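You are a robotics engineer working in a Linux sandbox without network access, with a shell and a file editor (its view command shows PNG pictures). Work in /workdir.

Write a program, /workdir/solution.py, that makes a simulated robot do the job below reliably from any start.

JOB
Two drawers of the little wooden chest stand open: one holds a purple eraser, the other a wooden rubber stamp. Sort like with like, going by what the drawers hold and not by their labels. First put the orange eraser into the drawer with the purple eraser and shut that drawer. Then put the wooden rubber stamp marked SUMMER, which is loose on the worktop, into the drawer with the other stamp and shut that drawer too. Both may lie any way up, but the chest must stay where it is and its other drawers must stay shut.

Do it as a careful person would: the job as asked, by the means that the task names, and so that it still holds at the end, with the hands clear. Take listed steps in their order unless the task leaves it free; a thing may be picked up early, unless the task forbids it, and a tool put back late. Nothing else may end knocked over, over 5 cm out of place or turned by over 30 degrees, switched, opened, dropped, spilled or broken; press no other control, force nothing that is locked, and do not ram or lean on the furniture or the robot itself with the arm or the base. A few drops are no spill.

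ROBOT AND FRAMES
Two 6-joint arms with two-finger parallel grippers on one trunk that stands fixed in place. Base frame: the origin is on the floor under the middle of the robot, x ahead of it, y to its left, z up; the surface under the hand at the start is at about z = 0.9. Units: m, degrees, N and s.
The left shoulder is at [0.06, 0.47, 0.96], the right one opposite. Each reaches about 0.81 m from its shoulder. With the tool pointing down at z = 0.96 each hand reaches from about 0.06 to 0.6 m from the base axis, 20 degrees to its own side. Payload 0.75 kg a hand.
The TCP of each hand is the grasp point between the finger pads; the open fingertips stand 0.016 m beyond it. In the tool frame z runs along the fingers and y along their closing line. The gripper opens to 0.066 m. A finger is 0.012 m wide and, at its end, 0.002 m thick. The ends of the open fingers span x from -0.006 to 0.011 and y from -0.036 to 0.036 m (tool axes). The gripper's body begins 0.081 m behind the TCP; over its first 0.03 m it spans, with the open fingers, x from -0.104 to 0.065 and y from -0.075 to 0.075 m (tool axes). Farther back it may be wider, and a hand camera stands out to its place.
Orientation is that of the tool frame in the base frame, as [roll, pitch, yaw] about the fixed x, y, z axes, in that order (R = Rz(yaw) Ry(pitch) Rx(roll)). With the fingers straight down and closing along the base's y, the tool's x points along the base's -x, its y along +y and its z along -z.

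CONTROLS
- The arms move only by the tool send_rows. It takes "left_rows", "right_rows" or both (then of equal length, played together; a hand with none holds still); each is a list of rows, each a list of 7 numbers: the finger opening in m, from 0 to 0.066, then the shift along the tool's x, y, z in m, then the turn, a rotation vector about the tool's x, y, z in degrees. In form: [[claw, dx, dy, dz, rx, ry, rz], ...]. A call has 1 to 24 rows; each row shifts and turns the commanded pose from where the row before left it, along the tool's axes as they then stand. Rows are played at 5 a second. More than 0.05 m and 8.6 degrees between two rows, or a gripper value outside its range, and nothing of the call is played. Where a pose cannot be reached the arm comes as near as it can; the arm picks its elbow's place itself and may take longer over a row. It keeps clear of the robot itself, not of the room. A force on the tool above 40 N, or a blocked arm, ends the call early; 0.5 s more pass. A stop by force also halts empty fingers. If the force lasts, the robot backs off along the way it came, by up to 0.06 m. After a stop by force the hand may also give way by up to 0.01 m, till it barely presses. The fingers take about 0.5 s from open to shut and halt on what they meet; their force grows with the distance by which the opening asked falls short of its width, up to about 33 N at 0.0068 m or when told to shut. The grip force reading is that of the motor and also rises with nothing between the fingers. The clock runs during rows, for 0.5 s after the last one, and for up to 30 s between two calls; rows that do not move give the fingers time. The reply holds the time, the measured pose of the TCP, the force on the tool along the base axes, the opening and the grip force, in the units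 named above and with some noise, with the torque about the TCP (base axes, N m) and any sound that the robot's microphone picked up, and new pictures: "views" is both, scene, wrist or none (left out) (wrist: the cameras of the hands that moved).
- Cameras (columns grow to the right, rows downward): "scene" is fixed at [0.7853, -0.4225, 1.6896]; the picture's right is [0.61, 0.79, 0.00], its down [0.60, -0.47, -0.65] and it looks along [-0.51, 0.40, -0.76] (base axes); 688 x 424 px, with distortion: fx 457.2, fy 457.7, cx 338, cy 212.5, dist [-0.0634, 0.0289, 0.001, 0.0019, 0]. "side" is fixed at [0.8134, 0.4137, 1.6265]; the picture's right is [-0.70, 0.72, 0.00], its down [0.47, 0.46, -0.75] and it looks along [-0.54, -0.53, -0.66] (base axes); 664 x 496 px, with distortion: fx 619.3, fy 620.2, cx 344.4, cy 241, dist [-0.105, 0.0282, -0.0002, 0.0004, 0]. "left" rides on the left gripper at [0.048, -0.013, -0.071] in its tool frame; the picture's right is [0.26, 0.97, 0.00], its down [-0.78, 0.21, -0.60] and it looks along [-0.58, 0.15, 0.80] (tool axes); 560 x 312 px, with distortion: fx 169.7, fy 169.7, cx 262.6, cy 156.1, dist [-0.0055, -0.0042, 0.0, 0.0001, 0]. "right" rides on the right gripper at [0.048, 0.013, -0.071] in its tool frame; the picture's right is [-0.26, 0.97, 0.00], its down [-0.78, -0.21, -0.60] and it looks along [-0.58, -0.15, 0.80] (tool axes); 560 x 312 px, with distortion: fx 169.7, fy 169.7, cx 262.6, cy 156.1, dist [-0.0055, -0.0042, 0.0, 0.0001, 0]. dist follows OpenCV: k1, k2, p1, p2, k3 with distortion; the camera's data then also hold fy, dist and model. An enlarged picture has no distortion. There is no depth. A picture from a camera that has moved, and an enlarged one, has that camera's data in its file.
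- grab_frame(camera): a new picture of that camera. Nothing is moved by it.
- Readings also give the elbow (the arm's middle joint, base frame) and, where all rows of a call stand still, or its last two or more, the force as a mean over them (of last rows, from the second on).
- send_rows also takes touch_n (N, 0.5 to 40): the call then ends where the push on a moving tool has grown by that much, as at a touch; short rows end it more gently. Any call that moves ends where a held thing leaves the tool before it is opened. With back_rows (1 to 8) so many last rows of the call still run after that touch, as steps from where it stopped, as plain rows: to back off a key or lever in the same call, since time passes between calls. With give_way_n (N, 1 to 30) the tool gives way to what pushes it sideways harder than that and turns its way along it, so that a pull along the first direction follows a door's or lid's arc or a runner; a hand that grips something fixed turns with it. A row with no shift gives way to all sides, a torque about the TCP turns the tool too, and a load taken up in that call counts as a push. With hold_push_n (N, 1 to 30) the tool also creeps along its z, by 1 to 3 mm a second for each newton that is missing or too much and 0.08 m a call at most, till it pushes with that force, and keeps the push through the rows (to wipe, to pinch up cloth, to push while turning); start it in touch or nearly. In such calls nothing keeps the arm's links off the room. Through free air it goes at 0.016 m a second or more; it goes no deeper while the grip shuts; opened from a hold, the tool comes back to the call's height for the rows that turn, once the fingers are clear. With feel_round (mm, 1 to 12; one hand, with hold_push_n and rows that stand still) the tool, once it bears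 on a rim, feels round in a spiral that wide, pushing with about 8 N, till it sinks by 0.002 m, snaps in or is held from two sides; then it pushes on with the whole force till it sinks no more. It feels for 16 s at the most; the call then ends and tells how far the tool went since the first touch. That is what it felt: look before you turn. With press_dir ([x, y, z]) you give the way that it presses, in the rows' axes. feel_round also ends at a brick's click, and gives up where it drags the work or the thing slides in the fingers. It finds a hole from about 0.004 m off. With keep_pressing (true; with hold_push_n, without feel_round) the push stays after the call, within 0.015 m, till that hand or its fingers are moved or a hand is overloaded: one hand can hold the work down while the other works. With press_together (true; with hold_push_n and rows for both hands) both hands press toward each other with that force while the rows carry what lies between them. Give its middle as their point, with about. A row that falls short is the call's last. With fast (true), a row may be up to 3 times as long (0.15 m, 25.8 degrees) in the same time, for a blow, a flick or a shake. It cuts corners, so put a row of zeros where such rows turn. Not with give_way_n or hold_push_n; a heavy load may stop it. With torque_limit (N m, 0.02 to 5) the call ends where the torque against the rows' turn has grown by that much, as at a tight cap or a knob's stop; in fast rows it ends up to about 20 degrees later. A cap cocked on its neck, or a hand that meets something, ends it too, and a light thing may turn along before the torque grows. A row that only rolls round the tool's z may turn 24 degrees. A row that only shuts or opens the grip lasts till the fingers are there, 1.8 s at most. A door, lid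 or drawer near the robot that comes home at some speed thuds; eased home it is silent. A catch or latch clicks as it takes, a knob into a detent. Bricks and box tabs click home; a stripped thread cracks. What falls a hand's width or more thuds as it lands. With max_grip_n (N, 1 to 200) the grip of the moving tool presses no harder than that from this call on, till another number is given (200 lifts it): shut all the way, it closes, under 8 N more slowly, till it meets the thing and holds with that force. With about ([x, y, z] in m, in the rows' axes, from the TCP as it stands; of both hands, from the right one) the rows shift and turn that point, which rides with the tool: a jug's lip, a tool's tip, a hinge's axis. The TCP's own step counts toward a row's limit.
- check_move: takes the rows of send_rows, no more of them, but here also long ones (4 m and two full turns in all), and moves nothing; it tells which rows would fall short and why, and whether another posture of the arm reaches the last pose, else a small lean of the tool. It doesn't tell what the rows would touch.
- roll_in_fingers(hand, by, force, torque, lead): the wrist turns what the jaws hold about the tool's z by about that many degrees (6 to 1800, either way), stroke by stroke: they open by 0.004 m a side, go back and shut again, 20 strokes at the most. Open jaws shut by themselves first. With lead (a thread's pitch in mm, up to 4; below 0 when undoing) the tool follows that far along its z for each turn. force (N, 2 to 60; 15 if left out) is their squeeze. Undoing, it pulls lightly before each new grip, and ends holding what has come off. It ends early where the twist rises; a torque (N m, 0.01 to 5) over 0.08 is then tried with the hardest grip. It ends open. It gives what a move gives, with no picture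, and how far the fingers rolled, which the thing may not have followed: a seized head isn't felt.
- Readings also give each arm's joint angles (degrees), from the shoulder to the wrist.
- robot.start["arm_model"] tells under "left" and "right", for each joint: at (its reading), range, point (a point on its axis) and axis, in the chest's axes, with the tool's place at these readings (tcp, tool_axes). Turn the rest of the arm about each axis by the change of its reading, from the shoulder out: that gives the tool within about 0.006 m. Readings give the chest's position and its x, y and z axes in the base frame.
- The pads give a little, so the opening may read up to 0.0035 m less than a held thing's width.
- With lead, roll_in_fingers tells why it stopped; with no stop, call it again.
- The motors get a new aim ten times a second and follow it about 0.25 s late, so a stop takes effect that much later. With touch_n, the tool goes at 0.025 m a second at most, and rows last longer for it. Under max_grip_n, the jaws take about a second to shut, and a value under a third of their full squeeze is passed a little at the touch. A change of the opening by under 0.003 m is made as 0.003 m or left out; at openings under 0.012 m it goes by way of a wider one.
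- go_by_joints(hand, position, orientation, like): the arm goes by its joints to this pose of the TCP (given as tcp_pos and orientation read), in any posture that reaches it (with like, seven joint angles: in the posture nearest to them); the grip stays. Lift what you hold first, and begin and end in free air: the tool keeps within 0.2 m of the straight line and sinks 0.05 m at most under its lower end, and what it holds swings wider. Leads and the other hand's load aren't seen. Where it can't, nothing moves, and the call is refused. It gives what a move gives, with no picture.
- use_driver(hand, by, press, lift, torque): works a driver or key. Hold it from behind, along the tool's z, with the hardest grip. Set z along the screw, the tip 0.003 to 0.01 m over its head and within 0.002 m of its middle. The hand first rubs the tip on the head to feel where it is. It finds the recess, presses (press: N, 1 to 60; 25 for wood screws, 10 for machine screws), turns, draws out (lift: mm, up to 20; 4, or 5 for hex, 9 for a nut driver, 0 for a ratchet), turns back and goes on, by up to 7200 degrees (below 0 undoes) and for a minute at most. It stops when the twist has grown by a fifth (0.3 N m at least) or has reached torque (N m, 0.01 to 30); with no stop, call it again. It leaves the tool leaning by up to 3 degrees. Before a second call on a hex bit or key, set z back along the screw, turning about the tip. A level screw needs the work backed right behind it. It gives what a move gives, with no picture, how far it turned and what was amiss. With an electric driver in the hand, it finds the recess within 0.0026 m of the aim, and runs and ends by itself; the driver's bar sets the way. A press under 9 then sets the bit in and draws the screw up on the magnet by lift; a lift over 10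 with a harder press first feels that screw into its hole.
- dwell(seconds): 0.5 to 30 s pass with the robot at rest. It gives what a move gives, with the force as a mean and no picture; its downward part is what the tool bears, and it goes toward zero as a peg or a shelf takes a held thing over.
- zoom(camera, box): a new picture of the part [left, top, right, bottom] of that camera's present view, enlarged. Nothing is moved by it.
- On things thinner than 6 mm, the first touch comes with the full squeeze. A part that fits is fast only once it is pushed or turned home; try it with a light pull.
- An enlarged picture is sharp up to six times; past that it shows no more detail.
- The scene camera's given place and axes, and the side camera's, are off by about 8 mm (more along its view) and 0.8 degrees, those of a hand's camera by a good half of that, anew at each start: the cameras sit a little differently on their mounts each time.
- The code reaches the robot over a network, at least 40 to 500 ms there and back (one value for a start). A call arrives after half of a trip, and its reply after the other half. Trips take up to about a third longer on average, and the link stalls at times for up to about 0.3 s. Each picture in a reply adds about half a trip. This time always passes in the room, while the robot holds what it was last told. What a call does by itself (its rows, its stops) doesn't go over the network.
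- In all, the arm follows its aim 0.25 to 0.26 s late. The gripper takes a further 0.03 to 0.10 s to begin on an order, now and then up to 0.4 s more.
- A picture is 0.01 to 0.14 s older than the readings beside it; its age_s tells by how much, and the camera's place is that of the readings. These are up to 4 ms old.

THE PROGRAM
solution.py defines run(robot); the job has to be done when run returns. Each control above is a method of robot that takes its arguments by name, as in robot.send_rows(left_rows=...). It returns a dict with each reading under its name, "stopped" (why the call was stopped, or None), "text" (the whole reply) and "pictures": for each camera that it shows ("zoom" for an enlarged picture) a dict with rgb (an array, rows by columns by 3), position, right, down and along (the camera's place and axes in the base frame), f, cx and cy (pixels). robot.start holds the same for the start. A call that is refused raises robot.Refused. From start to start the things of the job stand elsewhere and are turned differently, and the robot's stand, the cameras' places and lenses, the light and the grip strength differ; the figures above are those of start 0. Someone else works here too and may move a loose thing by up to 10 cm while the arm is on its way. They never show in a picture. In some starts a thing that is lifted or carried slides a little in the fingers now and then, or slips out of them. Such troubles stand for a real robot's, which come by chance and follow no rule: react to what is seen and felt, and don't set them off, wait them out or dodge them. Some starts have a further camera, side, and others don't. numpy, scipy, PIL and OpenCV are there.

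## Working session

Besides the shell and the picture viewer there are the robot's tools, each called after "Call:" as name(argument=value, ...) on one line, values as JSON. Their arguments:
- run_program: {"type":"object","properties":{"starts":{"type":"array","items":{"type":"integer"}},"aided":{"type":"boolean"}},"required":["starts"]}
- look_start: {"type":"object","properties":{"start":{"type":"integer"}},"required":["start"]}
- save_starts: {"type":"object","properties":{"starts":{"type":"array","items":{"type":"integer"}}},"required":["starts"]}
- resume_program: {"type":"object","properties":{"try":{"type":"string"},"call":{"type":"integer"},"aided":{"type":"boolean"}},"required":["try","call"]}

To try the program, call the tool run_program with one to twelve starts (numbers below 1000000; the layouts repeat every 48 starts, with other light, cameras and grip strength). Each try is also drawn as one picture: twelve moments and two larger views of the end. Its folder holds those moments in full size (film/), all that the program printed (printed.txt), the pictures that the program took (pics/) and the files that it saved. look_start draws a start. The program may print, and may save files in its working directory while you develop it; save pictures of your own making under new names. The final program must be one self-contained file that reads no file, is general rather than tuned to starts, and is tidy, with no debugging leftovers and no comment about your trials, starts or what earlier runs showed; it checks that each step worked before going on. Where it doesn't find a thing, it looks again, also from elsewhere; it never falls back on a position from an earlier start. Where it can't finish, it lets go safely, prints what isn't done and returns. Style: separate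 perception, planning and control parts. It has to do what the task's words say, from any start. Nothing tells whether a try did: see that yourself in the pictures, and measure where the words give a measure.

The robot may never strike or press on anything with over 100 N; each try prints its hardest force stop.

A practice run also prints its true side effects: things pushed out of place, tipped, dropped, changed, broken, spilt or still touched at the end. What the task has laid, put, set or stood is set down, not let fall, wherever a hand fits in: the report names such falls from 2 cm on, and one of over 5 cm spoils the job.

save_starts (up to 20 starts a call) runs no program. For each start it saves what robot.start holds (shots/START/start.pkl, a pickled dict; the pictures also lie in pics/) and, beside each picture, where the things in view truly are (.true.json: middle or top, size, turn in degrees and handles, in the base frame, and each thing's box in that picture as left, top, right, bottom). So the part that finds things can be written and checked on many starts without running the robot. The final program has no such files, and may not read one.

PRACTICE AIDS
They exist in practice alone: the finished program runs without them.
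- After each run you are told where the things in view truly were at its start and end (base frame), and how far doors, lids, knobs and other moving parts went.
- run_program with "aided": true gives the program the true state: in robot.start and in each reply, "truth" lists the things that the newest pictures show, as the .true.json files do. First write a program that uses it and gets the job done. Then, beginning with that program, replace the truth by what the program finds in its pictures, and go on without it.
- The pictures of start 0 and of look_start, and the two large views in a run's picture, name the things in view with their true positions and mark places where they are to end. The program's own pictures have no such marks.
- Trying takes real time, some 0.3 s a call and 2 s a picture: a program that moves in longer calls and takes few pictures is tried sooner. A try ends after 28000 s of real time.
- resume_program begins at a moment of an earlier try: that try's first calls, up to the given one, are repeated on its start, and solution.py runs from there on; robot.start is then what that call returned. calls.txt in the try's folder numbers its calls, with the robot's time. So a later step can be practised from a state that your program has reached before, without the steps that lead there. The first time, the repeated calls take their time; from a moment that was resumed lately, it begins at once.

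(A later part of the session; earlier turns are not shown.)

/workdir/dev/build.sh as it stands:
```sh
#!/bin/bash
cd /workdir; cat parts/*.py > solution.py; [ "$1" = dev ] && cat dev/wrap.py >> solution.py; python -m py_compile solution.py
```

Call:
run_program(starts=[533,536,538,540,541,549,551,552,553,555])

```text
start 533: the program ran to its end; ended at 325 s after 175 calls; force stops 0; side effects: none; picture: runs/034_start533/film.png
truly, at the start (base frame, m): eraser middle [0.522, -0.294, 0.906], turned 50.0 degrees; inside of the tags drawer top [0.521, -0.129, 0.958], turned -90.0 degrees; tags drawer middle [0.518, -0.129, 0.97], slid to 0.075 (shut 0.0, open 0.075); summer stamp middle [0.47, 0.028, 0.913], turned 167.0 degrees; inside of the gems drawer top [0.521, -0.05, 0.958], turned -90.0 degrees; gems drawer middle [0.518, -0.05, 0.97], slid to 0.075 (shut 0.0, open 0.075); eraser middle [0.54, -0.128, 0.964], turned -90.0 degrees; school stamp middle [0.54, -0.05, 0.971], turned -90.0 degrees; foam square middle [0.533, 0.306, 0.901], turned -90.0 degrees; foam square middle [0.533, 0.293, 0.901], turned -90.0 degrees; foam square middle [0.545, 0.306, 0.901], turned -90.0 degrees; foam square middle [0.533, 0.281, 0.901], turned -90.0 degrees; foam square middle [0.545, 0.293, 0.901], turned -90.0 degrees; foam square middle [0.558, 0.306, 0.901], turned -90.0 degrees; foam square middle [0.533, 0.268, 0.901], turned -90.0 degrees; foam square middle [0.545, 0.281, 0.901], turned -90.0 degrees
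truly, at the end (base frame, m): eraser middle [0.579, -0.126, 0.97], turned 50.0 degrees; tags drawer middle [0.593, -0.128, 0.97], slid to 0.0003 (shut 0.0, open 0.075); summer stamp middle [0.583, -0.047, 0.971], turned -90.0 degrees; gems drawer middle [0.595, -0.05, 0.97], slid to -0.0 (shut 0.0, open 0.075); foam square middle [0.533, 0.306, 0.901], turned -90.0 degrees; foam square middle [0.533, 0.293, 0.901], turned -90.0 degrees; foam square middle [0.545, 0.306, 0.901], turned -90.0 degrees; foam square middle [0.533, 0.281, 0.901], turned -90.0 degrees; foam square middle [0.545, 0.293, 0.901], turned -90.0 degrees; foam square middle [0.533, 0.268, 0.901], turned -90.0 degrees; foam square middle [0.558, 0.306, 0.901], turned -90.0 degrees; foam square middle [0.545, 0.281, 0.901], turned -90.0 degrees; foam square middle [0.558, 0.293, 0.901], turned -90.0 degrees; foam square middle [0.545, 0.268, 0.901], turned -90.0 degrees; foam square middle [0.57, 0.306, 0.901], turned -90.0 degrees; foam square middle [0.558, 0.281, 0.901], turned -90.0 degrees
truly, parts that move: tags drawer slides from 0 (shut) to 75 (open) mm: 75 at the start, -0 to 75 on the way, 0.3 at the end; gems drawer slides from 0 (shut) to 75 (open) mm: 75 at the start, -0 to 75 on the way, -0 at the end; scraps drawer slides from 0 (shut) to 75 (open) mm: 0 at the start, 0 to 0 on the way, 0 at the end; spares drawer slides from 0 (shut) to 75 (open) mm: 0 at the start, 0 to 0 on the way, 0 at the end; buttons drawer slides from 0 (shut) to 75 (open) mm: 0 at the start, 0 to 0 on the way, 0 at the end; studs drawer slides from 0 (shut) to 75 (open) mm: 0 at the start, 0 to 0 on the way, 0 at the end; top middle drawer unit drawer slides from 0 (shut) to 475 (open) mm: 0 at the start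, 0 to 0 on the way, 0 at the end
Done: put the orange eraser with the purple eraser
Done: shut the purple eraser's drawer
Done: put the SUMMER stamp with the other stamp
Done: shut the other stamp's drawer

start 536: the program ran to its end; ended at 320 s after 154 calls; force stops 0; side effects: none; picture: runs/034_start536/film.png
truly, at the start (base frame, m): eraser middle [0.499, -0.109, 0.906], turned 102.0 degrees; inside of the tags drawer top [0.521, -0.029, 0.958], turned -90.0 degrees; tags drawer middle [0.518, -0.029, 0.97], slid to 0.075 (shut 0.0, open 0.075); summer stamp middle [0.362, 0.173, 0.913], turned 165.0 degrees; inside of the gems drawer top [0.521, 0.05, 0.958], turned -90.0 degrees; gems drawer middle [0.518, 0.05, 0.97], slid to 0.075 (shut 0.0, open 0.075); school stamp middle [0.54, 0.05, 0.971], turned -90.0 degrees; eraser middle [0.54, -0.028, 0.964], turned -90.0 degrees; buttons drawer middle [0.593, 0.129, 0.97], slid to 0.0 (shut 0.0, open 0.075); top right drawer unit drawer middle [0.477, -0.5, 0.779], slid to 0.0 (shut 0.0, open 0.475); trim chest middle [0.6, 0.05, 0.952], turned -90.0 degrees; studs drawer middle [0.593, 0.129, 0.92], slid to 0.0 (shut 0.0, open 0.075); scraps drawer middle [0.593, -0.029, 0.92], slid to 0.0 (shut 0.0, open 0.075); foam square middle [0.558, 0.307, 0.901], turned -90.0 degrees
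truly, at the end (base frame, m): eraser middle [0.58, -0.025, 0.97], turned 44.0 degrees; inside of the tags drawer top [0.598, -0.028, 0.958], turned -90.0 degrees; tags drawer middle [0.595, -0.028, 0.97], slid to 0.0 (shut 0.0, open 0.075); summer stamp middle [0.579, 0.051, 0.971], turned 97.0 degrees; inside of the gems drawer top [0.598, 0.05, 0.958], turned -90.0 degrees; gems drawer middle [0.595, 0.05, 0.97], slid to 0.0 (shut 0.0, open 0.075); foam square middle [0.533, 0.393, 0.901], turned -90.0 degrees; foam square middle [0.533, 0.381, 0.901], turned -90.0 degrees; foam square middle [0.533, 0.369, 0.901], turned -90.0 degrees; foam square middle [0.545, 0.381, 0.901], turned -90.0 degrees; foam square middle [0.545, 0.369, 0.901], turned -90.0 degrees; foam square middle [0.545, 0.356, 0.901], turned -90.0 degrees; foam square middle [0.558, 0.381, 0.901], turned -90.0 degrees; foam square middle [0.545, 0.344, 0.901], turned -90.0 degrees; foam square middle [0.558, 0.369, 0.901], turned -90.0 degrees; foam square middle [0.545, 0.331, 0.901], turned -90.0 degrees
truly, parts that move: tags drawer slides from 0 (shut) to 75 (open) mm: 75 at the start, -0 to 75 on the way, 0 at the end; gems drawer slides from 0 (shut) to 75 (open) mm: 75 at the start, -0 to 75 on the way, 0 at the end; buttons drawer slides from 0 (shut) to 75 (open) mm: 0 at the start, 0 to 0 on the way, 0 at the end; top right drawer unit drawer slides from 0 (shut) to 475 (open) mm: 0 at the start, 0 to 0 on the way, 0 at the end; studs drawer slides from 0 (shut) to 75 (open) mm: 0 at the start, 0 to 0 on the way, 0 at the end; scraps drawer slides from 0 (shut) to 75 (open) mm: 0 at the start, 0 to 0 on the way, 0 at the end; top middle drawer unit drawer slides from 0 (shut) to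 475 (open) mm: 0 at the start, 0 to 0 on the way, 0 at the end; spares drawer slides from 0 (shut) to 75 (open) mm: 0 at the start, 0 to 0 on the way, 0 at the end
Done: put the orange eraser with the purple eraser
Done: shut the purple eraser's drawer
Done: put the SUMMER stamp with the other stamp
Done: shut the other stamp's drawer

start 538: the program ran to its end; ended at 351 s after 184 calls; force stops 0; side effects: none; picture: runs/034_start538/film.png
truly, at the start (base frame, m): eraser middle [0.416, -0.158, 0.906], turned -45.0 degrees; inside of the tags drawer top [0.521, -0.129, 0.958], turned -90.0 degrees; tags drawer middle [0.518, -0.129, 0.97], slid to 0.075 (shut 0.0, open 0.075); summer stamp middle [0.435, 0.213, 0.913], turned 143.0 degrees; inside of the gems drawer top [0.521, -0.05, 0.958], turned -90.0 degrees; gems drawer middle [0.518, -0.05, 0.97], slid to 0.075 (shut 0.0, open 0.075); eraser middle [0.54, -0.128, 0.964], turned -90.0 degrees; school stamp middle [0.54, -0.05, 0.971], turned -90.0 degrees; foam square middle [0.533, 0.306, 0.901], turned -90.0 degrees; foam square middle [0.533, 0.293, 0.901], turned -90.0 degrees; foam square middle [0.545, 0.306, 0.901], turned -90.0 degrees; foam square middle [0.533, 0.281, 0.901], turned -90.0 degrees; foam square middle [0.545, 0.293, 0.901], turned -90.0 degrees; foam square middle [0.558, 0.306, 0.901], turned -90.0 degrees; foam square middle [0.533, 0.269, 0.901], turned -90.0 degrees; foam square middle [0.545, 0.281, 0.901], turned -90.0 degrees
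truly, at the end (base frame, m): eraser middle [0.582, -0.144, 0.97], turned 0.0 degrees; inside of the tags drawer top [0.598, -0.128, 0.958], turned -90.0 degrees; tags drawer middle [0.596, -0.128, 0.97], slid to 0.0 (shut 0.0, open 0.075); summer stamp middle [0.588, -0.047, 0.971], turned 87.0 degrees; gems drawer middle [0.595, -0.049, 0.97], slid to 0.0001 (shut 0.0, open 0.075); foam square middle [0.533, 0.306, 0.901], turned -90.0 degrees; foam square middle [0.533, 0.293, 0.901], turned -90.0 degrees; foam square middle [0.545, 0.306, 0.901], turned -90.0 degrees; foam square middle [0.533, 0.281, 0.901], turned -90.0 degrees; foam square middle [0.545, 0.293, 0.901], turned -90.0 degrees; foam square middle [0.533, 0.269, 0.901], turned -90.0 degrees; foam square middle [0.558, 0.306, 0.901], turned -90.0 degrees; foam square middle [0.545, 0.281, 0.901], turned -90.0 degrees; foam square middle [0.558, 0.293, 0.901], turned -90.0 degrees; foam square middle [0.545, 0.269, 0.901], turned -90.0 degrees; foam square middle [0.57, 0.306, 0.901], turned -90.0 degrees
truly, parts that move: tags drawer slides from 0 (shut) to 75 (open) mm: 75 at the start, -0 to 75 on the way, 0 at the end; gems drawer slides from 0 (shut) to 75 (open) mm: 75 at the start, -0 to 75 on the way, 0.1 at the end; scraps drawer slides from 0 (shut) to 75 (open) mm: 0 at the start, 0 to 0 on the way, 0 at the end; buttons drawer slides from 0 (shut) to 75 (open) mm: 0 at the start, 0 to 0 on the way, 0 at the end; spares drawer slides from 0 (shut) to 75 (open) mm: 0 at the start, 0 to 0 on the way, 0 at the end; studs drawer slides from 0 (shut) to 75 (open) mm: 0 at the start, 0 to 0 on the way, 0 at the end; top middle drawer unit drawer slides from 0 (shut) to 475 (open) mm: 0 at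 the start, 0 to 0 on the way, 0 at the end; second middle drawer unit drawer slides from 0 (shut) to 475 (open) mm: 0 at the start, 0 to 0 on the way, 0 at the end
Done: put the orange eraser with the purple eraser
Done: shut the purple eraser's drawer
Trying again: the left arm stopped in row 11 (left hand): the held thing left the tool.
Done: put the SUMMER stamp with the other stamp
Done: shut the other stamp's drawer

start 540: the program ran to its end; ended at 328 s after 201 calls; force stops 7, the hardest at 40 N; side effects: none; picture: runs/034_start540/film.png
truly, at the start (base frame, m): eraser middle [0.433, -0.124, 0.906], turned -110.0 degrees; inside of the tags drawer top [0.521, -0.079, 0.958], turned -90.0 degrees; tags drawer middle [0.518, -0.079, 0.97], slid to 0.075 (shut 0.0, open 0.075); summer stamp middle [0.47, 0.189, 0.913], turned 104.0 degrees; inside of the gems drawer top [0.521, 0.0, 0.958], turned -90.0 degrees; gems drawer middle [0.518, 0.0, 0.97], slid to 0.075 (shut 0.0, open 0.075); school stamp middle [0.54, 0.0, 0.971], turned -90.0 degrees; buttons drawer middle [0.593, 0.079, 0.97], slid to 0.0 (shut 0.0, open 0.075); eraser middle [0.54, -0.078, 0.964], turned -90.0 degrees; top right drawer unit drawer middle [0.477, -0.55, 0.779], slid to 0.0 (shut 0.0, open 0.475); studs drawer middle [0.593, 0.079, 0.92], slid to 0.0 (shut 0.0, open 0.075); foam square middle [0.545, 0.281, 0.901], turned -90.0 degrees; foam square middle [0.558, 0.257, 0.901], turned -90.0 degrees; foam square middle [0.558, 0.269, 0.901], turned -90.0 degrees; foam square middle [0.545, 0.294, 0.901], turned -90.0 degrees; foam square middle [0.57, 0.244, 0.901], turned -90.0 degrees
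truly, at the end (base frame, m): eraser middle [0.585, -0.079, 0.97], turned -124.0 degrees; tags drawer middle [0.597, -0.079, 0.97], slid to 0.0 (shut 0.0, open 0.075); summer stamp middle [0.58, -0.005, 0.971], turned 85.0 degrees; inside of the gems drawer top [0.599, -0.001, 0.958], turned -89.0 degrees; gems drawer middle [0.597, -0.001, 0.97], slid to -0.0 (shut 0.0, open 0.075); foam square middle [0.545, 0.294, 0.901], turned -90.0 degrees; foam square middle [0.545, 0.281, 0.901], turned -90.0 degrees; foam square middle [0.558, 0.281, 0.901], turned -90.0 degrees; foam square liner middle [0.57, 0.3, 0.9], turned -90.0 degrees; top right drawer unit drawer middle [0.477, -0.55, 0.779], slid to 0.0 (shut 0.0, open 0.475); foam square middle [0.558, 0.269, 0.901], turned -90.0 degrees
truly, parts that move: tags drawer slides from 0 (shut) to 75 (open) mm: 75 at the start, -0 to 75 on the way, 0 at the end; gems drawer slides from 0 (shut) to 75 (open) mm: 75 at the start, -0 to 75 on the way, -0 at the end; buttons drawer slides from 0 (shut) to 75 (open) mm: 0 at the start, 0 to 0 on the way, 0 at the end; top right drawer unit drawer slides from 0 (shut) to 475 (open) mm: 0 at the start, 0 to 0 on the way, 0 at the end; studs drawer slides from 0 (shut) to 75 (open) mm: 0 at the start, 0 to 0 on the way, 0 at the end; scraps drawer slides from 0 (shut) to 75 (open) mm: 0 at the start, 0 to 0 on the way, 0 at the end; spares drawer slides from 0 (shut) to 75 (open) mm: 0 at the start, 0 to 0 on the way, 0 at the end; top middle drawer unit drawer slides from 0 (shut) to 475 (open) mm: 0 at the start, 0 to 0 on the way, 0 at the end
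Done: put the orange eraser with the purple eraser
Done: shut the purple eraser's drawer
Trying again: the left arm stopped in row 4 (left hand): the force on the tool passed its limit at 40 N (the readings are from after the stop).
Trying again: the left arm stopped in row 4 (left hand): the force on the tool passed its limit at 40 N (the readings are from after the stop).
Trying again: the left arm stopped in row 3 (left hand): the force on the tool passed its limit at 40 N (the readings are from after the stop).
Trying again: the left arm stopped in row 4 (left hand): the force on the tool passed its limit at 40 N (the readings are from after the stop).
Trying again: the left arm stopped in row 3 (left hand): the force on the tool passed its limit at 40 N (the readings are from after the stop).
Trying again: the left arm stopped in row 5 (left hand): the force on the tool passed its limit at 40 N (the readings are from after the stop).
Trying again: the left arm stopped in row 4 (left hand): the force on the tool passed its limit at 40 N (the readings are from after the stop).
Done: put the SUMMER stamp with the other stamp
Done: shut the other stamp's drawer

start 541: the program ran to its end; ended at 419 s after 204 calls; force stops 0; side effects: none; picture: runs/034_start541/film.png
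truly, at the start (base frame, m): eraser middle [0.344, -0.252, 0.906], turned 96.0 degrees; inside of the tags drawer top [0.521, -0.129, 0.958], turned -90.0 degrees; tags drawer middle [0.518, -0.129, 0.97], slid to 0.075 (shut 0.0, open 0.075); summer stamp middle [0.405, 0.153, 0.913], turned 139.0 degrees; inside of the gems drawer top [0.521, -0.05, 0.958], turned -90.0 degrees; gems drawer middle [0.518, -0.05, 0.97], slid to 0.075 (shut 0.0, open 0.075); eraser middle [0.54, -0.128, 0.964], turned -90.0 degrees; school stamp middle [0.54, -0.05, 0.971], turned -90.0 degrees; foam square middle [0.533, 0.306, 0.901], turned -90.0 degrees; foam square middle [0.533, 0.293, 0.901], turned -90.0 degrees; foam square middle [0.545, 0.306, 0.901], turned -90.0 degrees; trim chest middle [0.6, -0.05, 0.952], turned -90.0 degrees; foam square middle [0.533, 0.281, 0.901], turned -90.0 degrees; foam square middle [0.545, 0.293, 0.901], turned -90.0 degrees; foam square middle [0.558, 0.306, 0.901], turned -90.0 degrees; foam square middle [0.533, 0.268, 0.901], turned -90.0 degrees
truly, at the end (base frame, m): eraser middle [0.583, -0.126, 0.969], turned 51.0 degrees; tags drawer middle [0.599, -0.127, 0.97], slid to 0.0 (shut 0.0, open 0.075); summer stamp middle [0.586, -0.05, 0.971], turned 85.0 degrees; gems drawer middle [0.599, -0.049, 0.97], slid to 0.0 (shut 0.0, open 0.075); foam square middle [0.533, 0.306, 0.901], turned -90.0 degrees; foam square middle [0.533, 0.293, 0.901], turned -90.0 degrees; foam square middle [0.545, 0.306, 0.901], turned -90.0 degrees; foam square middle [0.533, 0.281, 0.901], turned -90.0 degrees; foam square middle [0.545, 0.293, 0.901], turned -90.0 degrees; foam square middle [0.533, 0.268, 0.901], turned -90.0 degrees; foam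 square middle [0.558, 0.306, 0.901], turned -90.0 degrees; foam square middle [0.545, 0.281, 0.901], turned -90.0 degrees; foam square middle [0.558, 0.293, 0.901], turned -90.0 degrees; foam square middle [0.545, 0.268, 0.901], turned -90.0 degrees; foam square middle [0.57, 0.306, 0.901], turned -90.0 degrees; foam square middle [0.558, 0.281, 0.901], turned -90.0 degrees
truly, parts that move: tags drawer slides from 0 (shut) to 75 (open) mm: 75 at the start, -0 to 75 on the way, 0 at the end; gems drawer slides from 0 (shut) to 75 (open) mm: 75 at the start, -0 to 75 on the way, 0 at the end; buttons drawer slides from 0 (shut) to 75 (open) mm: 0 at the start, 0 to 0 on the way, 0 at the end; studs drawer slides from 0 (shut) to 75 (open) mm: 0 at the start, 0 to 0 on the way, 0 at the end; scraps drawer slides from 0 (shut) to 75 (open) mm: 0 at the start, 0 to 0 on the way, 0 at the end; spares drawer slides from 0 (shut) to 75 (open) mm: 0 at the start, 0 to 0 on the way, 0 at the end
Done: put the orange eraser with the purple eraser
Done: shut the purple eraser's drawer
Done: put the SUMMER stamp with the other stamp
Trying again: the drawer isn't shut.
Done: shut the other stamp's drawer

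start 549: the program ran to its end; ended at 333 s after 196 calls; force stops 0; side effects: none; picture: runs/034_start549/film.png
truly, at the start (base frame, m): eraser middle [0.506, -0.254, 0.906], turned -93.0 degrees; inside of the tags drawer top [0.521, -0.029, 0.958], turned -90.0 degrees; tags drawer middle [0.518, -0.029, 0.97], slid to 0.075 (shut 0.0, open 0.075); summer stamp middle [0.323, 0.233, 0.913], turned -117.0 degrees; inside of the gems drawer top [0.521, 0.05, 0.958], turned -90.0 degrees; gems drawer middle [0.518, 0.05, 0.97], slid to 0.075 (shut 0.0, open 0.075); eraser middle [0.54, -0.028, 0.964], turned -90.0 degrees; school stamp middle [0.54, 0.05, 0.971], turned -90.0 degrees; buttons drawer middle [0.593, 0.129, 0.97], slid to 0.0 (shut 0.0, open 0.075); studs drawer middle [0.593, 0.129, 0.92], slid to 0.0 (shut 0.0, open 0.075); trim chest middle [0.6, 0.05, 0.952], turned -90.0 degrees; foam square middle [0.558, 0.307, 0.901], turned -90.0 degrees; foam square middle [0.545, 0.331, 0.901], turned -90.0 degrees; foam square middle [0.57, 0.294, 0.901], turned -90.0 degrees; foam square middle [0.558, 0.319, 0.901], turned -90.0 degrees
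truly, at the end (base frame, m): eraser middle [0.583, -0.025, 0.97], turned -137.0 degrees; inside of the tags drawer top [0.6, -0.029, 0.958], turned -90.0 degrees; tags drawer middle [0.597, -0.029, 0.97], slid to 0.0001 (shut 0.0, open 0.075); summer stamp middle [0.581, 0.048, 0.971], turned 90.0 degrees; inside of the gems drawer top [0.599, 0.05, 0.958], turned -90.0 degrees; gems drawer middle [0.597, 0.05, 0.97], slid to 0.0 (shut 0.0, open 0.075); foam square middle [0.533, 0.369, 0.901], turned -90.0 degrees; foam square middle [0.545, 0.331, 0.901], turned -90.0 degrees; foam square middle [0.558, 0.356, 0.901], turned -90.0 degrees; foam square middle [0.558, 0.331, 0.901], turned -90.0 degrees; foam square liner middle [0.57, 0.35, 0.9], turned -90.0 degrees; foam square middle [0.558, 0.319, 0.901], turned -90.0 degrees; foam square middle [0.57, 0.344, 0.901], turned -90.0 degrees; foam square middle [0.582, 0.369, 0.901], turned -90.0 degrees; foam square middle [0.558, 0.307, 0.901], turned -90.0 degrees; foam square middle [0.57, 0.331, 0.901], turned -90.0 degrees
truly, parts that move: tags drawer slides from 0 (shut) to 75 (open) mm: 75 at the start, -0 to 75 on the way, 0.1 at the end; gems drawer slides from 0 (shut) to 75 (open) mm: 75 at the start, -0 to 75 on the way, 0 at the end; buttons drawer slides from 0 (shut) to 75 (open) mm: 0 at the start, 0 to 0 on the way, 0 at the end; studs drawer slides from 0 (shut) to 75 (open) mm: 0 at the start, 0 to 0 on the way, 0 at the end; top middle drawer unit drawer slides from 0 (shut) to 475 (open) mm: 0 at the start, 0 to 0 on the way, 0 at the end; spares drawer slides from 0 (shut) to 75 (open) mm: 0 at the start, 0 to 0 on the way, 0 at the end; top right drawer unit drawer slides from 0 (shut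) to 475 (open) mm: 0 at the start, 0 to 0 on the way, 0 at the end; scraps drawer slides from 0 (shut) to 75 (open) mm: 0 at the start, 0 to 0 on the way, 0 at the end
Done: put the orange eraser with the purple eraser
Done: shut the purple eraser's drawer
Done: put the SUMMER stamp with the other stamp
Done: shut the other stamp's drawer

start 551: the program ran to its end; ended at 350 s after 164 calls; force stops 0; side effects: none; picture: runs/034_start551/film.png
truly, at the start (base frame, m): eraser middle [0.426, -0.326, 0.906], turned -165.0 degrees; inside of the tags drawer top [0.521, -0.129, 0.958], turned -90.0 degrees; tags drawer middle [0.518, -0.129, 0.97], slid to 0.075 (shut 0.0, open 0.075); summer stamp middle [0.399, 0.227, 0.913], turned 153.0 degrees; inside of the gems drawer top [0.521, -0.05, 0.958], turned -90.0 degrees; gems drawer middle [0.518, -0.05, 0.97], slid to 0.075 (shut 0.0, open 0.075); eraser middle [0.54, -0.128, 0.964], turned -90.0 degrees; school stamp middle [0.54, -0.05, 0.971], turned -90.0 degrees; foam square middle [0.533, 0.306, 0.901], turned -90.0 degrees; foam square middle [0.533, 0.293, 0.901], turned -90.0 degrees; foam square middle [0.545, 0.306, 0.901], turned -90.0 degrees; foam square middle [0.533, 0.281, 0.901], turned -90.0 degrees; foam square middle [0.545, 0.293, 0.901], turned -90.0 degrees; foam square middle [0.558, 0.306, 0.901], turned -90.0 degrees; foam square middle [0.533, 0.268, 0.901], turned -90.0 degrees; foam square middle [0.545, 0.281, 0.901], turned -90.0 degrees
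truly, at the end (base frame, m): eraser middle [0.579, -0.126, 0.97], turned -137.0 degrees; inside of the tags drawer top [0.596, -0.13, 0.958], turned -90.0 degrees; tags drawer middle [0.593, -0.13, 0.97], slid to 0.0005 (shut 0.0, open 0.075); summer stamp middle [0.579, -0.053, 0.971], turned 97.0 degrees; inside of the gems drawer top [0.596, -0.051, 0.958], turned -90.0 degrees; gems drawer middle [0.594, -0.051, 0.97], slid to 0.0001 (shut 0.0, open 0.075); foam square middle [0.533, 0.306, 0.901], turned -90.0 degrees; foam square middle [0.533, 0.293, 0.901], turned -90.0 degrees; foam square middle [0.545, 0.306, 0.901], turned -90.0 degrees; foam square middle [0.533, 0.281, 0.901], turned -90.0 degrees; foam square middle [0.545, 0.293, 0.901], turned -90.0 degrees; foam square middle [0.533, 0.268, 0.901], turned -90.0 degrees; foam square middle [0.558, 0.306, 0.901], turned -90.0 degrees; foam square middle [0.545, 0.281, 0.901], turned -90.0 degrees; foam square middle [0.558, 0.293, 0.901], turned -90.0 degrees; foam square middle [0.545, 0.268, 0.901], turned -90.0 degrees
truly, parts that move: tags drawer slides from 0 (shut) to 75 (open) mm: 75 at the start, -0 to 75 on the way, 0.5 at the end; gems drawer slides from 0 (shut) to 75 (open) mm: 75 at the start, -0 to 75 on the way, 0.1 at the end; buttons drawer slides from 0 (shut) to 75 (open) mm: 0 at the start, 0 to 0 on the way, 0 at the end; top middle drawer unit drawer slides from 0 (shut) to 475 (open) mm: 0 at the start, 0 to 0 on the way, 0 at the end; studs drawer slides from 0 (shut) to 75 (open) mm: 0 at the start, 0 to 0 on the way, 0 at the end; top right drawer unit drawer slides from 0 (shut) to 475 (open) mm: 0 at the start, 0 to 0 on the way, 0 at the end; spares drawer slides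 from 0 (shut) to 75 (open) mm: 0 at the start, 0 to 0 on the way, 0 at the end; scraps drawer slides from 0 (shut) to 75 (open) mm: 0 at the start, 0 to 0 on the way, 0 at the end
Done: put the orange eraser with the purple eraser
Done: shut the purple eraser's drawer
Done: put the SUMMER stamp with the other stamp
Done: shut the other stamp's drawer

start 552: the program ran to its end; ended at 323 s after 183 calls; force stops 0; side effects: none; picture: runs/034_start552/film.png
truly, at the start (base frame, m): eraser middle [0.354, -0.082, 0.906], turned -20.0 degrees; inside of the tags drawer top [0.521, 0.071, 0.958], turned -90.0 degrees; tags drawer middle [0.518, 0.071, 0.97], slid to 0.075 (shut 0.0, open 0.075); summer stamp middle [0.524, 0.305, 0.913], turned 160.0 degrees; inside of the gems drawer top [0.521, 0.15, 0.958], turned -90.0 degrees; gems drawer middle [0.518, 0.15, 0.97], slid to 0.075 (shut 0.0, open 0.075); school stamp middle [0.54, 0.15, 0.971], turned -90.0 degrees; eraser middle [0.54, 0.072, 0.964], turned -90.0 degrees; buttons drawer middle [0.593, 0.229, 0.97], slid to 0.0 (shut 0.0, open 0.075); trim chest middle [0.6, 0.15, 0.952], turned -90.0 degrees; studs drawer middle [0.593, 0.229, 0.92], slid to 0.0 (shut 0.0, open 0.075); foam square middle [0.558, 0.407, 0.901], turned -90.0 degrees; foam square middle [0.57, 0.394, 0.901], turned -90.0 degrees; foam square middle [0.545, 0.431, 0.901], turned -90.0 degrees; foam square middle [0.558, 0.419, 0.901], turned -90.0 degrees; foam square middle [0.57, 0.407, 0.901], turned -90.0 degrees
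truly, at the end (base frame, m): eraser middle [0.58, 0.07, 0.97], turned -46.0 degrees; inside of the tags drawer top [0.598, 0.071, 0.958], turned -90.0 degrees; tags drawer middle [0.595, 0.071, 0.97], slid to 0.0 (shut 0.0, open 0.075); summer stamp middle [0.579, 0.146, 0.971], turned 83.0 degrees; inside of the gems drawer top [0.598, 0.15, 0.958], turned -90.0 degrees; gems drawer middle [0.595, 0.15, 0.97], slid to 0.0001 (shut 0.0, open 0.075); foam square middle [0.533, 0.481, 0.901], turned -90.0 degrees; foam square middle [0.533, 0.469, 0.901], turned -90.0 degrees; foam square middle [0.533, 0.493, 0.901], turned -90.0 degrees; foam square middle [0.533, 0.506, 0.901], turned -90.0 degrees; foam square middle [0.545, 0.481, 0.901], turned -90.0 degrees; foam square middle [0.545, 0.469, 0.901], turned -90.0 degrees; foam square middle [0.545, 0.493, 0.901], turned -90.0 degrees; foam square middle [0.545, 0.456, 0.901], turned -90.0 degrees; foam square middle [0.545, 0.506, 0.901], turned -90.0 degrees; foam square middle [0.545, 0.444, 0.901], turned -90.0 degrees
truly, parts that move: tags drawer slides from 0 (shut) to 75 (open) mm: 75 at the start, -0 to 75 on the way, 0 at the end; gems drawer slides from 0 (shut) to 75 (open) mm: 75 at the start, -0 to 75 on the way, 0.1 at the end; buttons drawer slides from 0 (shut) to 75 (open) mm: 0 at the start, 0 to 0 on the way, 0 at the end; studs drawer slides from 0 (shut) to 75 (open) mm: 0 at the start, 0 to 0 on the way, 0 at the end; spares drawer slides from 0 (shut) to 75 (open) mm: 0 at the start, 0 to 0 on the way, 0 at the end; scraps drawer slides from 0 (shut) to 75 (open) mm: 0 at the start, 0 to 0 on the way, 0 at the end
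Done: put the orange eraser with the purple eraser
Trying again: the drawer isn't shut.
Done: shut the purple eraser's drawer
Done: put the SUMMER stamp with the other stamp
Done: shut the other stamp's drawer

start 553: the program ran to its end; ended at 280 s after 149 calls; force stops 0; side effects: none; picture: runs/034_start553/film.png
truly, at the start (base frame, m): eraser middle [0.361, -0.135, 0.906], turned 87.0 degrees; inside of the tags drawer top [0.521, -0.029, 0.958], turned -90.0 degrees; tags drawer middle [0.518, -0.029, 0.97], slid to 0.075 (shut 0.0, open 0.075); summer stamp middle [0.472, 0.197, 0.913], turned -137.0 degrees; inside of the gems drawer top [0.521, 0.05, 0.958], turned -90.0 degrees; gems drawer middle [0.518, 0.05, 0.97], slid to 0.075 (shut 0.0, open 0.075); school stamp middle [0.54, 0.05, 0.971], turned -90.0 degrees; eraser middle [0.54, -0.028, 0.964], turned -90.0 degrees; buttons drawer middle [0.593, 0.129, 0.97], slid to 0.0 (shut 0.0, open 0.075); trim chest middle [0.6, 0.05, 0.952], turned -90.0 degrees; studs drawer middle [0.593, 0.129, 0.92], slid to 0.0 (shut 0.0, open 0.075); foam square middle [0.558, 0.307, 0.901], turned -90.0 degrees; foam square middle [0.545, 0.331, 0.901], turned -90.0 degrees
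truly, at the end (base frame, m): eraser middle [0.581, -0.025, 0.97], turned 44.0 degrees; tags drawer middle [0.596, -0.029, 0.97], slid to 0.0 (shut 0.0, open 0.075); summer stamp middle [0.58, 0.045, 0.971], turned 87.0 degrees; inside of the gems drawer top [0.598, 0.05, 0.958], turned -90.0 degrees; gems drawer middle [0.595, 0.05, 0.97], slid to 0.0 (shut 0.0, open 0.075); foam square middle [0.533, 0.406, 0.901], turned -90.0 degrees; foam square middle [0.533, 0.393, 0.901], turned -90.0 degrees; foam square middle [0.533, 0.381, 0.901], turned -90.0 degrees; foam square middle [0.533, 0.369, 0.901], turned -90.0 degrees; foam square middle [0.545, 0.406, 0.901], turned -90.0 degrees; foam square middle [0.545, 0.393, 0.901], turned -90.0 degrees; foam square middle [0.545, 0.381, 0.901], turned -90.0 degrees; foam square middle [0.545, 0.369, 0.901], turned -90.0 degrees; foam square middle [0.558, 0.406, 0.901], turned -90.0 degrees; foam square middle [0.545, 0.356, 0.901], turned -90.0 degrees; foam square middle [0.558, 0.393, 0.901], turned -90.0 degrees
truly, parts that move: tags drawer slides from 0 (shut) to 75 (open) mm: 75 at the start, -0 to 75 on the way, 0 at the end; gems drawer slides from 0 (shut) to 75 (open) mm: 75 at the start, -0 to 75 on the way, 0 at the end; buttons drawer slides from 0 (shut) to 75 (open) mm: 0 at the start, 0 to 0 on the way, 0 at the end; studs drawer slides from 0 (shut) to 75 (open) mm: 0 at the start, 0 to 0 on the way, 0 at the end; top middle drawer unit drawer slides from 0 (shut) to 475 (open) mm: 0 at the start, 0 to 0 on the way, 0 at the end; spares drawer slides from 0 (shut) to 75 (open) mm: 0 at the start, 0 to 0 on the way, 0 at the end; scraps drawer slides from 0 (shut) to 75 (open) mm: 0 at the start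, 0 to 0 on the way, 0 at the end; second middle drawer unit drawer slides from 0 (shut) to 475 (open) mm: 0 at the start, 0 to 0 on the way, 0 at the end
Done: put the orange eraser with the purple eraser
Done: shut the purple eraser's drawer
Done: put the SUMMER stamp with the other stamp
Done: shut the other stamp's drawer

start 555: the program ran to its end; ended at 331 s after 162 calls; force stops 0; side effects: none; picture: runs/034_start555/film.png
truly, at the start (base frame, m): eraser middle [0.49, -0.286, 0.906], turned -80.0 degrees; inside of the tags drawer top [0.521, -0.029, 0.958], turned -90.0 degrees; tags drawer middle [0.518, -0.029, 0.97], slid to 0.075 (shut 0.0, open 0.075); summer stamp middle [0.481, 0.287, 0.913], turned 108.0 degrees; inside of the gems drawer top [0.521, 0.05, 0.958], turned -90.0 degrees; gems drawer middle [0.518, 0.05, 0.97], slid to 0.075 (shut 0.0, open 0.075); foam square middle [0.533, 0.369, 0.901], turned -90.0 degrees; foam square middle [0.545, 0.381, 0.901], turned -90.0 degrees; foam square middle [0.545, 0.369, 0.901], turned -90.0 degrees; foam square middle [0.545, 0.331, 0.901], turned -90.0 degrees; foam square middle [0.558, 0.356, 0.901], turned -90.0 degrees; foam square middle [0.57, 0.381, 0.901], turned -90.0 degrees; foam square middle [0.558, 0.344, 0.901], turned -90.0 degrees; foam square middle [0.57, 0.369, 0.901], turned -90.0 degrees; foam square middle [0.582, 0.406, 0.901], turned -90.0 degrees; foam square middle [0.558, 0.331, 0.901], turned -90.0 degrees
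truly, at the end (base frame, m): eraser middle [0.582, -0.025, 0.97], turned 43.0 degrees; tags drawer middle [0.596, -0.029, 0.97], slid to 0.0 (shut 0.0, open 0.075); summer stamp middle [0.579, 0.05, 0.971], turned 78.0 degrees; gems drawer middle [0.594, 0.05, 0.97], slid to 0.0006 (shut 0.0, open 0.075); foam square middle [0.533, 0.369, 0.901], turned -90.0 degrees; foam square middle [0.545, 0.381, 0.901], turned -90.0 degrees; foam square middle [0.545, 0.369, 0.901], turned -90.0 degrees; foam square middle [0.545, 0.331, 0.901], turned -90.0 degrees; foam square middle [0.558, 0.356, 0.901], turned -90.0 degrees; foam square middle [0.57, 0.381, 0.901], turned -90.0 degrees; foam square middle [0.558, 0.344, 0.901], turned -90.0 degrees; foam square middle [0.57, 0.369, 0.901], turned -90.0 degrees; foam square middle [0.582, 0.406, 0.901], turned -90.0 degrees; foam square middle [0.558, 0.331, 0.901], turned -90.0 degrees; foam square middle [0.57, 0.356, 0.901], turned -90.0 degrees; foam square liner middle [0.57, 0.35, 0.9], turned -90.0 degrees
truly, parts that move: tags drawer slides from 0 (shut) to 75 (open) mm: 75 at the start, -0 to 75 on the way, 0 at the end; gems drawer slides from 0 (shut) to 75 (open) mm: 75 at the start, 0.6 to 75 on the way, 0.6 at the end; buttons drawer slides from 0 (shut) to 75 (open) mm: 0 at the start, 0 to 0 on the way, 0 at the end; scraps drawer slides from 0 (shut) to 75 (open) mm: 0 at the start, 0 to 0 on the way, 0 at the end; studs drawer slides from 0 (shut) to 75 (open) mm: 0 at the start, 0 to 0 on the way, 0 at the end; top middle drawer unit drawer slides from 0 (shut) to 475 (open) mm: 0 at the start, 0 to 0 on the way, 0 at the end; spares drawer slides from 0 (shut) to 75 (open) mm: 0 at the start, 0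 to 0 on the way, 0 at the end; second right drawer unit drawer slides from 0 (shut) to 475 (open) mm: 0 at the start, 0 to 0 on the way, 0 at the end
Trying again: the right arm stopped in row 5 (right hand): the held thing left the tool.
Done: put the orange eraser with the purple eraser
Done: shut the purple eraser's drawer
Done: put the SUMMER stamp with the other stamp
Done: shut the other stamp's drawer
```

```bash
cd /workdir; dev/build.sh dev
```

```text
(no output)
```

Call:
run_program(starts=[540], aided=true)

```text
start 540: the program ran to its end; ended at 273 s after 172 calls; force stops 2, the hardest at 40 N; side effects: none; picture: runs/035_start540/film.png
truly, at the start (base frame, m): eraser middle [0.433, -0.124, 0.906], turned -110.0 degrees; inside of the tags drawer top [0.521, -0.079, 0.958], turned -90.0 degrees; tags drawer middle [0.518, -0.079, 0.97], slid to 0.075 (shut 0.0, open 0.075); summer stamp middle [0.47, 0.189, 0.913], turned 104.0 degrees; inside of the gems drawer top [0.521, 0.0, 0.958], turned -90.0 degrees; gems drawer middle [0.518, 0.0, 0.97], slid to 0.075 (shut 0.0, open 0.075); school stamp middle [0.54, 0.0, 0.971], turned -90.0 degrees; buttons drawer middle [0.593, 0.079, 0.97], slid to 0.0 (shut 0.0, open 0.075); eraser middle [0.54, -0.078, 0.964], turned -90.0 degrees; top right drawer unit drawer middle [0.477, -0.55, 0.779], slid to 0.0 (shut 0.0, open 0.475); studs drawer middle [0.593, 0.079, 0.92], slid to 0.0 (shut 0.0, open 0.075); foam square middle [0.545, 0.281, 0.901], turned -90.0 degrees; foam square middle [0.558, 0.257, 0.901], turned -90.0 degrees; foam square middle [0.558, 0.269, 0.901], turned -90.0 degrees; foam square middle [0.545, 0.294, 0.901], turned -90.0 degrees; foam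 square middle [0.57, 0.244, 0.901], turned -90.0 degrees
truly, at the end (base frame, m): eraser middle [0.584, -0.078, 0.97], turned -119.0 degrees; tags drawer middle [0.596, -0.078, 0.97], slid to 0.0 (shut 0.0, open 0.075); summer stamp middle [0.582, -0.005, 0.971], turned 93.0 degrees; inside of the gems drawer top [0.598, 0.001, 0.958], turned -90.0 degrees; gems drawer middle [0.596, 0.001, 0.97], slid to 0.0001 (shut 0.0, open 0.075); foam square middle [0.545, 0.294, 0.901], turned -90.0 degrees; foam square middle [0.545, 0.281, 0.901], turned -90.0 degrees; foam square middle [0.558, 0.281, 0.901], turned -90.0 degrees; foam square liner middle [0.57, 0.3, 0.9], turned -90.0 degrees; foam square middle [0.558, 0.269, 0.901], turned -90.0 degrees; foam square middle [0.57, 0.281, 0.901], turned -90.0 degrees; top right drawer unit drawer middle [0.477, -0.55, 0.779], slid to 0.0 (shut 0.0, open 0.475)
truly, parts that move: tags drawer slides from 0 (shut) to 75 (open) mm: 75 at the start, -0 to 75 on the way, 0 at the end; gems drawer slides from 0 (shut) to 75 (open) mm: 75 at the start, -0 to 75 on the way, 0.1 at the end; buttons drawer slides from 0 (shut) to 75 (open) mm: 0 at the start, 0 to 0 on the way, 0 at the end; top right drawer unit drawer slides from 0 (shut) to 475 (open) mm: 0 at the start, 0 to 0 on the way, 0 at the end; studs drawer slides from 0 (shut) to 75 (open) mm: 0 at the start, 0 to 0 on the way, 0 at the end; scraps drawer slides from 0 (shut) to 75 (open) mm: 0 at the start, 0 to 0 on the way, 0 at the end; spares drawer slides from 0 (shut) to 75 (open) mm: 0 at the start, 0 to 0 on the way, 0 at the end; top middle drawer unit drawer slides from 0 (shut) to 475 (open) mm: 0 at the start, 0 to 0 on the way, 0 at the end
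Done: put the orange eraser with the purple eraser
Done: shut the purple eraser's drawer
Trying again: the left arm stopped in row 5 (left hand): the force on the tool passed its limit at 40 N (the readings are from after the stop).
Trying again: the left arm stopped in row 4 (left hand): the force on the tool passed its limit at 40 N (the readings are from after the stop).
Done: put the SUMMER stamp with the other stamp
Done: shut the other stamp's drawer
cpu 57 calls 172
```

View /workdir/runs/034_start540/film.png

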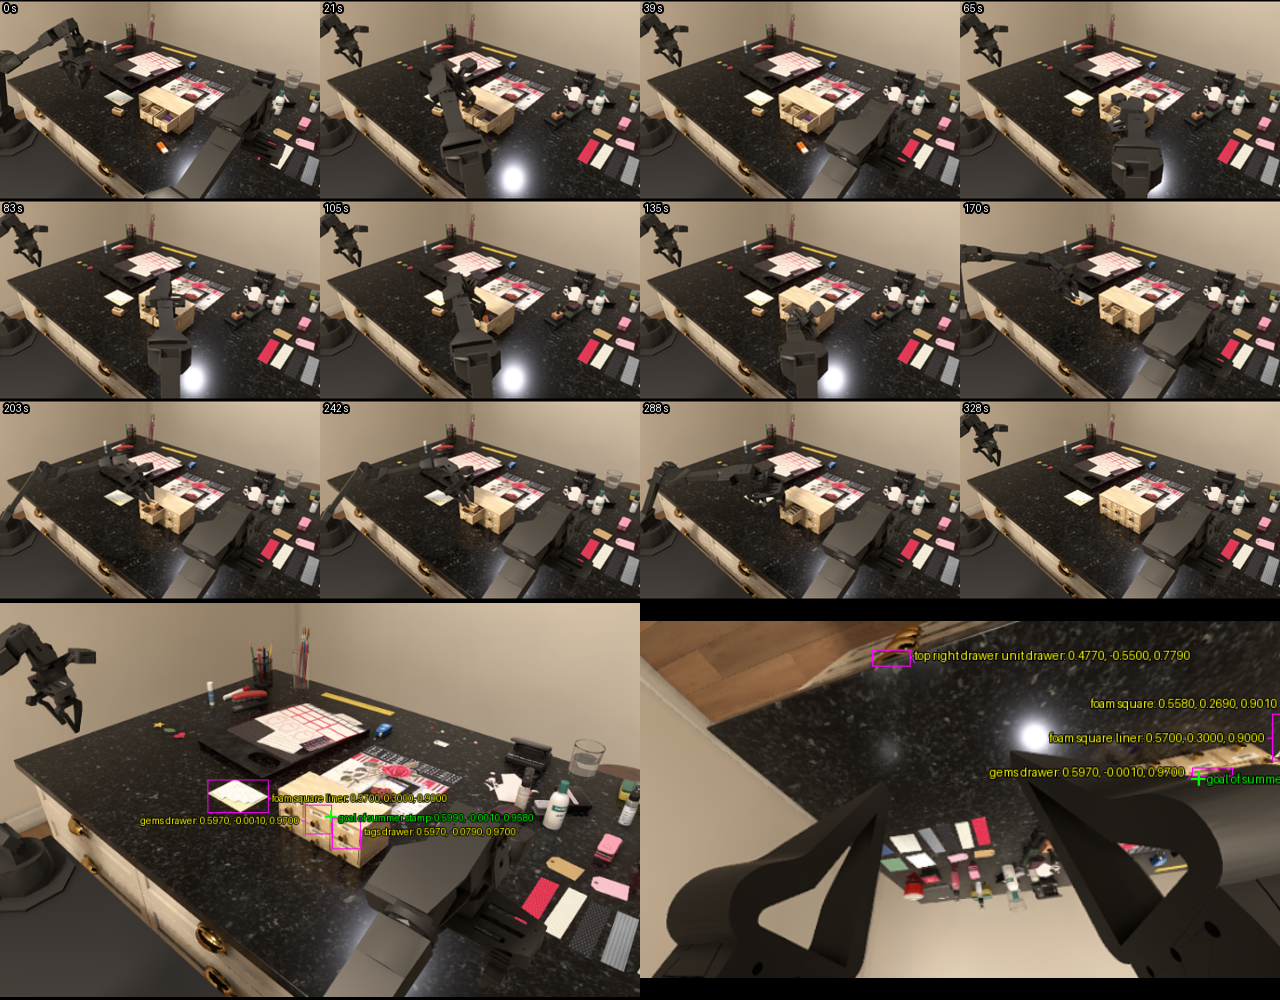

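```bash
cd /workdir && n=$(grep -n "put_in other" runs/035_start540/log.txt | head -1 | cut -d: -f1); sed -n "$((n-22)),$((n+62))p" runs/035_start540/log.txt | grep -v "register\|find_held\|find_again" | cut -c1-190 | sed 's/  */ /g'; grep -n "def strain" -A16 parts/50_planning.py | cut -d- -f2-;  grep -n "def where_reachable" -A14 parts/50_planning.py | cut -d- -f2-
```

```text
 [89] follow_chest right -> True [545.8 0.8 900. ] rpy[ 0. 0. -0.]
 [90] follow_chest right -> True [545.6 0.9 900. ] rpy[ 0. 0. -0.]
 [90] drawer_out -> 0 T[0, 75, 0] chest[0.602, 0.001, 0.952]
>> Done: shut the purple eraser's drawer
[90] glance 
 [94] find_thing side f45 mk 0.97 sh 0.62 n 101 su 3.0 corr [-0.1 0.1 -1.2] 0.0 -> [470.5 188.8 913.2] rpy[ -0. 0. 104.] ERR [ 0.5 -0.6 0.2] yaw0 T(0)
 plan_stowing 0.8 [-43.7 -0.1]
 plan_stowing -28.8 [-31.2 10.7]
 plan_stowing 1.2 [-34.1 11.8]
 plan_stowing 1.2 [-31.2 10.7]
[96] plan_pick -> left [-43.7 -0.1] None
[96] pick SUMMER stamp left [-43.7 -0.1]
 [99] line e[ 0.4 1.8 -0. ] F[-14. 6. -0.] w46.0 b94
 [101] line e[ 0.2 0.9 -0.2] F[-12. 6. 3.] w46.0 b93
 [103] line e[-0.7 -0.2 -0.2] F[ 5. -0. -8.] w26.8 b93
 [104] line e[-0.3 0.1 -0.5] F[ -0. -0. -10.] w26.8 b87
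[104] put_in other stamp
 plan_release 0.9 [-40.6 -1. -84.8 -0.7 -3.3 14.4]
[108] lower [-40.6 -1. -84.8 -0.7 -3.3 14.4]
 [109] line e[-0.7 2.1 -0.6] F[-28. 20. -11.] w26.8 b26
 STOP call 112 stopped in row 5 (left hand): the force on the tool passed its limit at 40 N (the readings are from after the stop); the commanded pose is now the measured one [-0.8, -0.1, 
>> Trying again: the left arm stopped in row 5 (left hand): the force on the tool passed its limit at 40 N (the readings are from after the stop).
 [113] line e[-0.8 -0.1 4.8] F[ -9. 5. -10.] w26.8 b26
 STOP call 114 stopped in row 4 (left hand): the force on the tool passed its limit at 40 N (the readings are from after the stop); the commanded pose is now the measured one [-27.4, 19.6,
>> Trying again: the left arm stopped in row 4 (left hand): the force on the tool passed its limit at 40 N (the readings are from after the stop).
[115] put_in other stamp
 plan_release 1.2 [-39.7 0.3 -87.5 -0.9 -0.2 13.7]
[119] lower [-39.7 0.3 -87.5 -0.9 -0.2 13.7]
 [120] line e[-0.2 1. -0.5] F[-28. 20. -10.] w26.8 b26
 [123] line e[ 1.4 0.7 -0.8] F[ 31. -23. 8.] w26.8 b31
 [126] line e[-0.3 -0.7 4.6] F[ 20. -15. 3.] w26.8 b34
 [129] line e[-1. -1.5 -1.5] F[ 5. -4. 7.] w26.8 b35
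 [130] line e[-1. -1.6 -0.9] F[-26. 19. -8.] w26.8 b34
 [131] line e[ 2. 1.1 -1.2] F[ 17. -14. -0.] w26.8 b34
 [132] line e[ 0.4 -0.1 -1. ] F[ 30. -22. 5.] w26.8 b34
 [133] line e[-1. 0.3 3.8] F[-7. 6. -7.] w26.8 b37
 [135] line e[-0.2 -0.7 -2.3] F[-2. 2. 4.] w26.8 b38
 [136] line e[-0.5 -0.7 0.7] F[-6. 4. -9.] w26.8 b37
[136] let_go 0.0320
 [138] line e[ 0.4 1.2 -0.7] F[-29. 21. -10.] w31.8 b26
[138] look_after_release SUMMER stamp 1
 [141] find_in_drawer f65 mk 0.97 sh 0.76 n 133 su 3.8 -> [507.1 -4.8 969.3] rpy[-5. 1. 91.] ERR [ 2.6 -0.9 -1.7] yaw-0 T(0)
>> Done: put the SUMMER stamp with the other stamp
[141] shut 1
 [143] follow_chest left -> True [546. 0.5 900. ] rpy[ 0. 0. -0.]
 [144] follow_chest left -> True [546.8 0.2 900. ] rpy[ 0. 0. -0.]
 [144] drawer_out -> 0.0753 T[0, 75, 0] chest[0.602, 0.001, 0.952]
 plan_push 6.7 [-21.4 6. 77. ] rpy[-122. 40. -134.]
 plan_push 6.7 [-21.4 -5.7 77.2] rpy[124. 42. 136.]
 [147] line e[-0.7 0.7 0.7] F[-10. 16. 1.] w33.8 b80
 [150] push T[0.0, 57.8] ch[603. 1. 952.] y-90 t0 ff [ 3.5 -0. -5.7] e [-1.2 0.1 -0.4] F [-13.8 15.4 5.7] w13.0
 [151] follow_chest scene -> True [547.8 -0.9 900. ] rpy[0. 0. 0.]
 [152] push T[0.0, 36.2] ch[603. 1. 952.] y-90 t0 ff [ 3.5 0. -7.1] e [-0.4 0.2 -0.8] F [-15. 15.4 5.5] w13.0
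 [153] follow_chest scene -> True [547.4 -1. 900. ] rpy[0. 0. 0.]
 [154] push T[0.0, 16.2] ch[603. 1. 952.] y-90 t0 ff [ 3.5 0. -10.4] e [-0. 0.1 -1.1] F [-13.6 14.4 7.6] w13.0
 [155] follow_chest scene -> True [547.3 -1.2 900. ] rpy[0. 0. 0.]
33:def strain(kinematics, tools):
    """A penalty for poses with the arm stretched or near its joints' limits, and a large one beyond them."""
    joints = kinematics.inverse(tools)
    room = kinematics.room(joints)
    return 0.15 * shortfall(room, 14) + 3 * shortfall(room, 1) + 0.12 * shortfall(joints[..., 2] / DEG, 36)


def tightness(clearance):
    """A penalty for a small clearance, which grows fast where the hand might touch."""
    return shortfall(clearance, 7) + 2 * shortfall(clearance, 2)


def where_reachable(strains, function, *stacks):
    """The function of those rows of the stacks whose strain is bearable, less the strain."""
    values, fair = np.full(len(strains), -30.0), strains < 25
    if fair.any():
        values[fair] = np.maximum(function(*(stack[fair] for stack in stacks)), -30)
45:def where_reachable(strains, function, *stacks):
    """The function of those rows of the stacks whose strain is bearable, less the strain."""
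    values, fair = np.full(len(strains), -30.0), strains < 25
    if fair.any():
        values[fair] = np.maximum(function(*(stack[fair] for stack in stacks)), -30)
    return values - strains


def backed(tools, distance):
    return tools @ shift(z=-distance)


class Room:
    """What the hand has to keep clear of: the worktop, the chest and the things whose places are known."""
```

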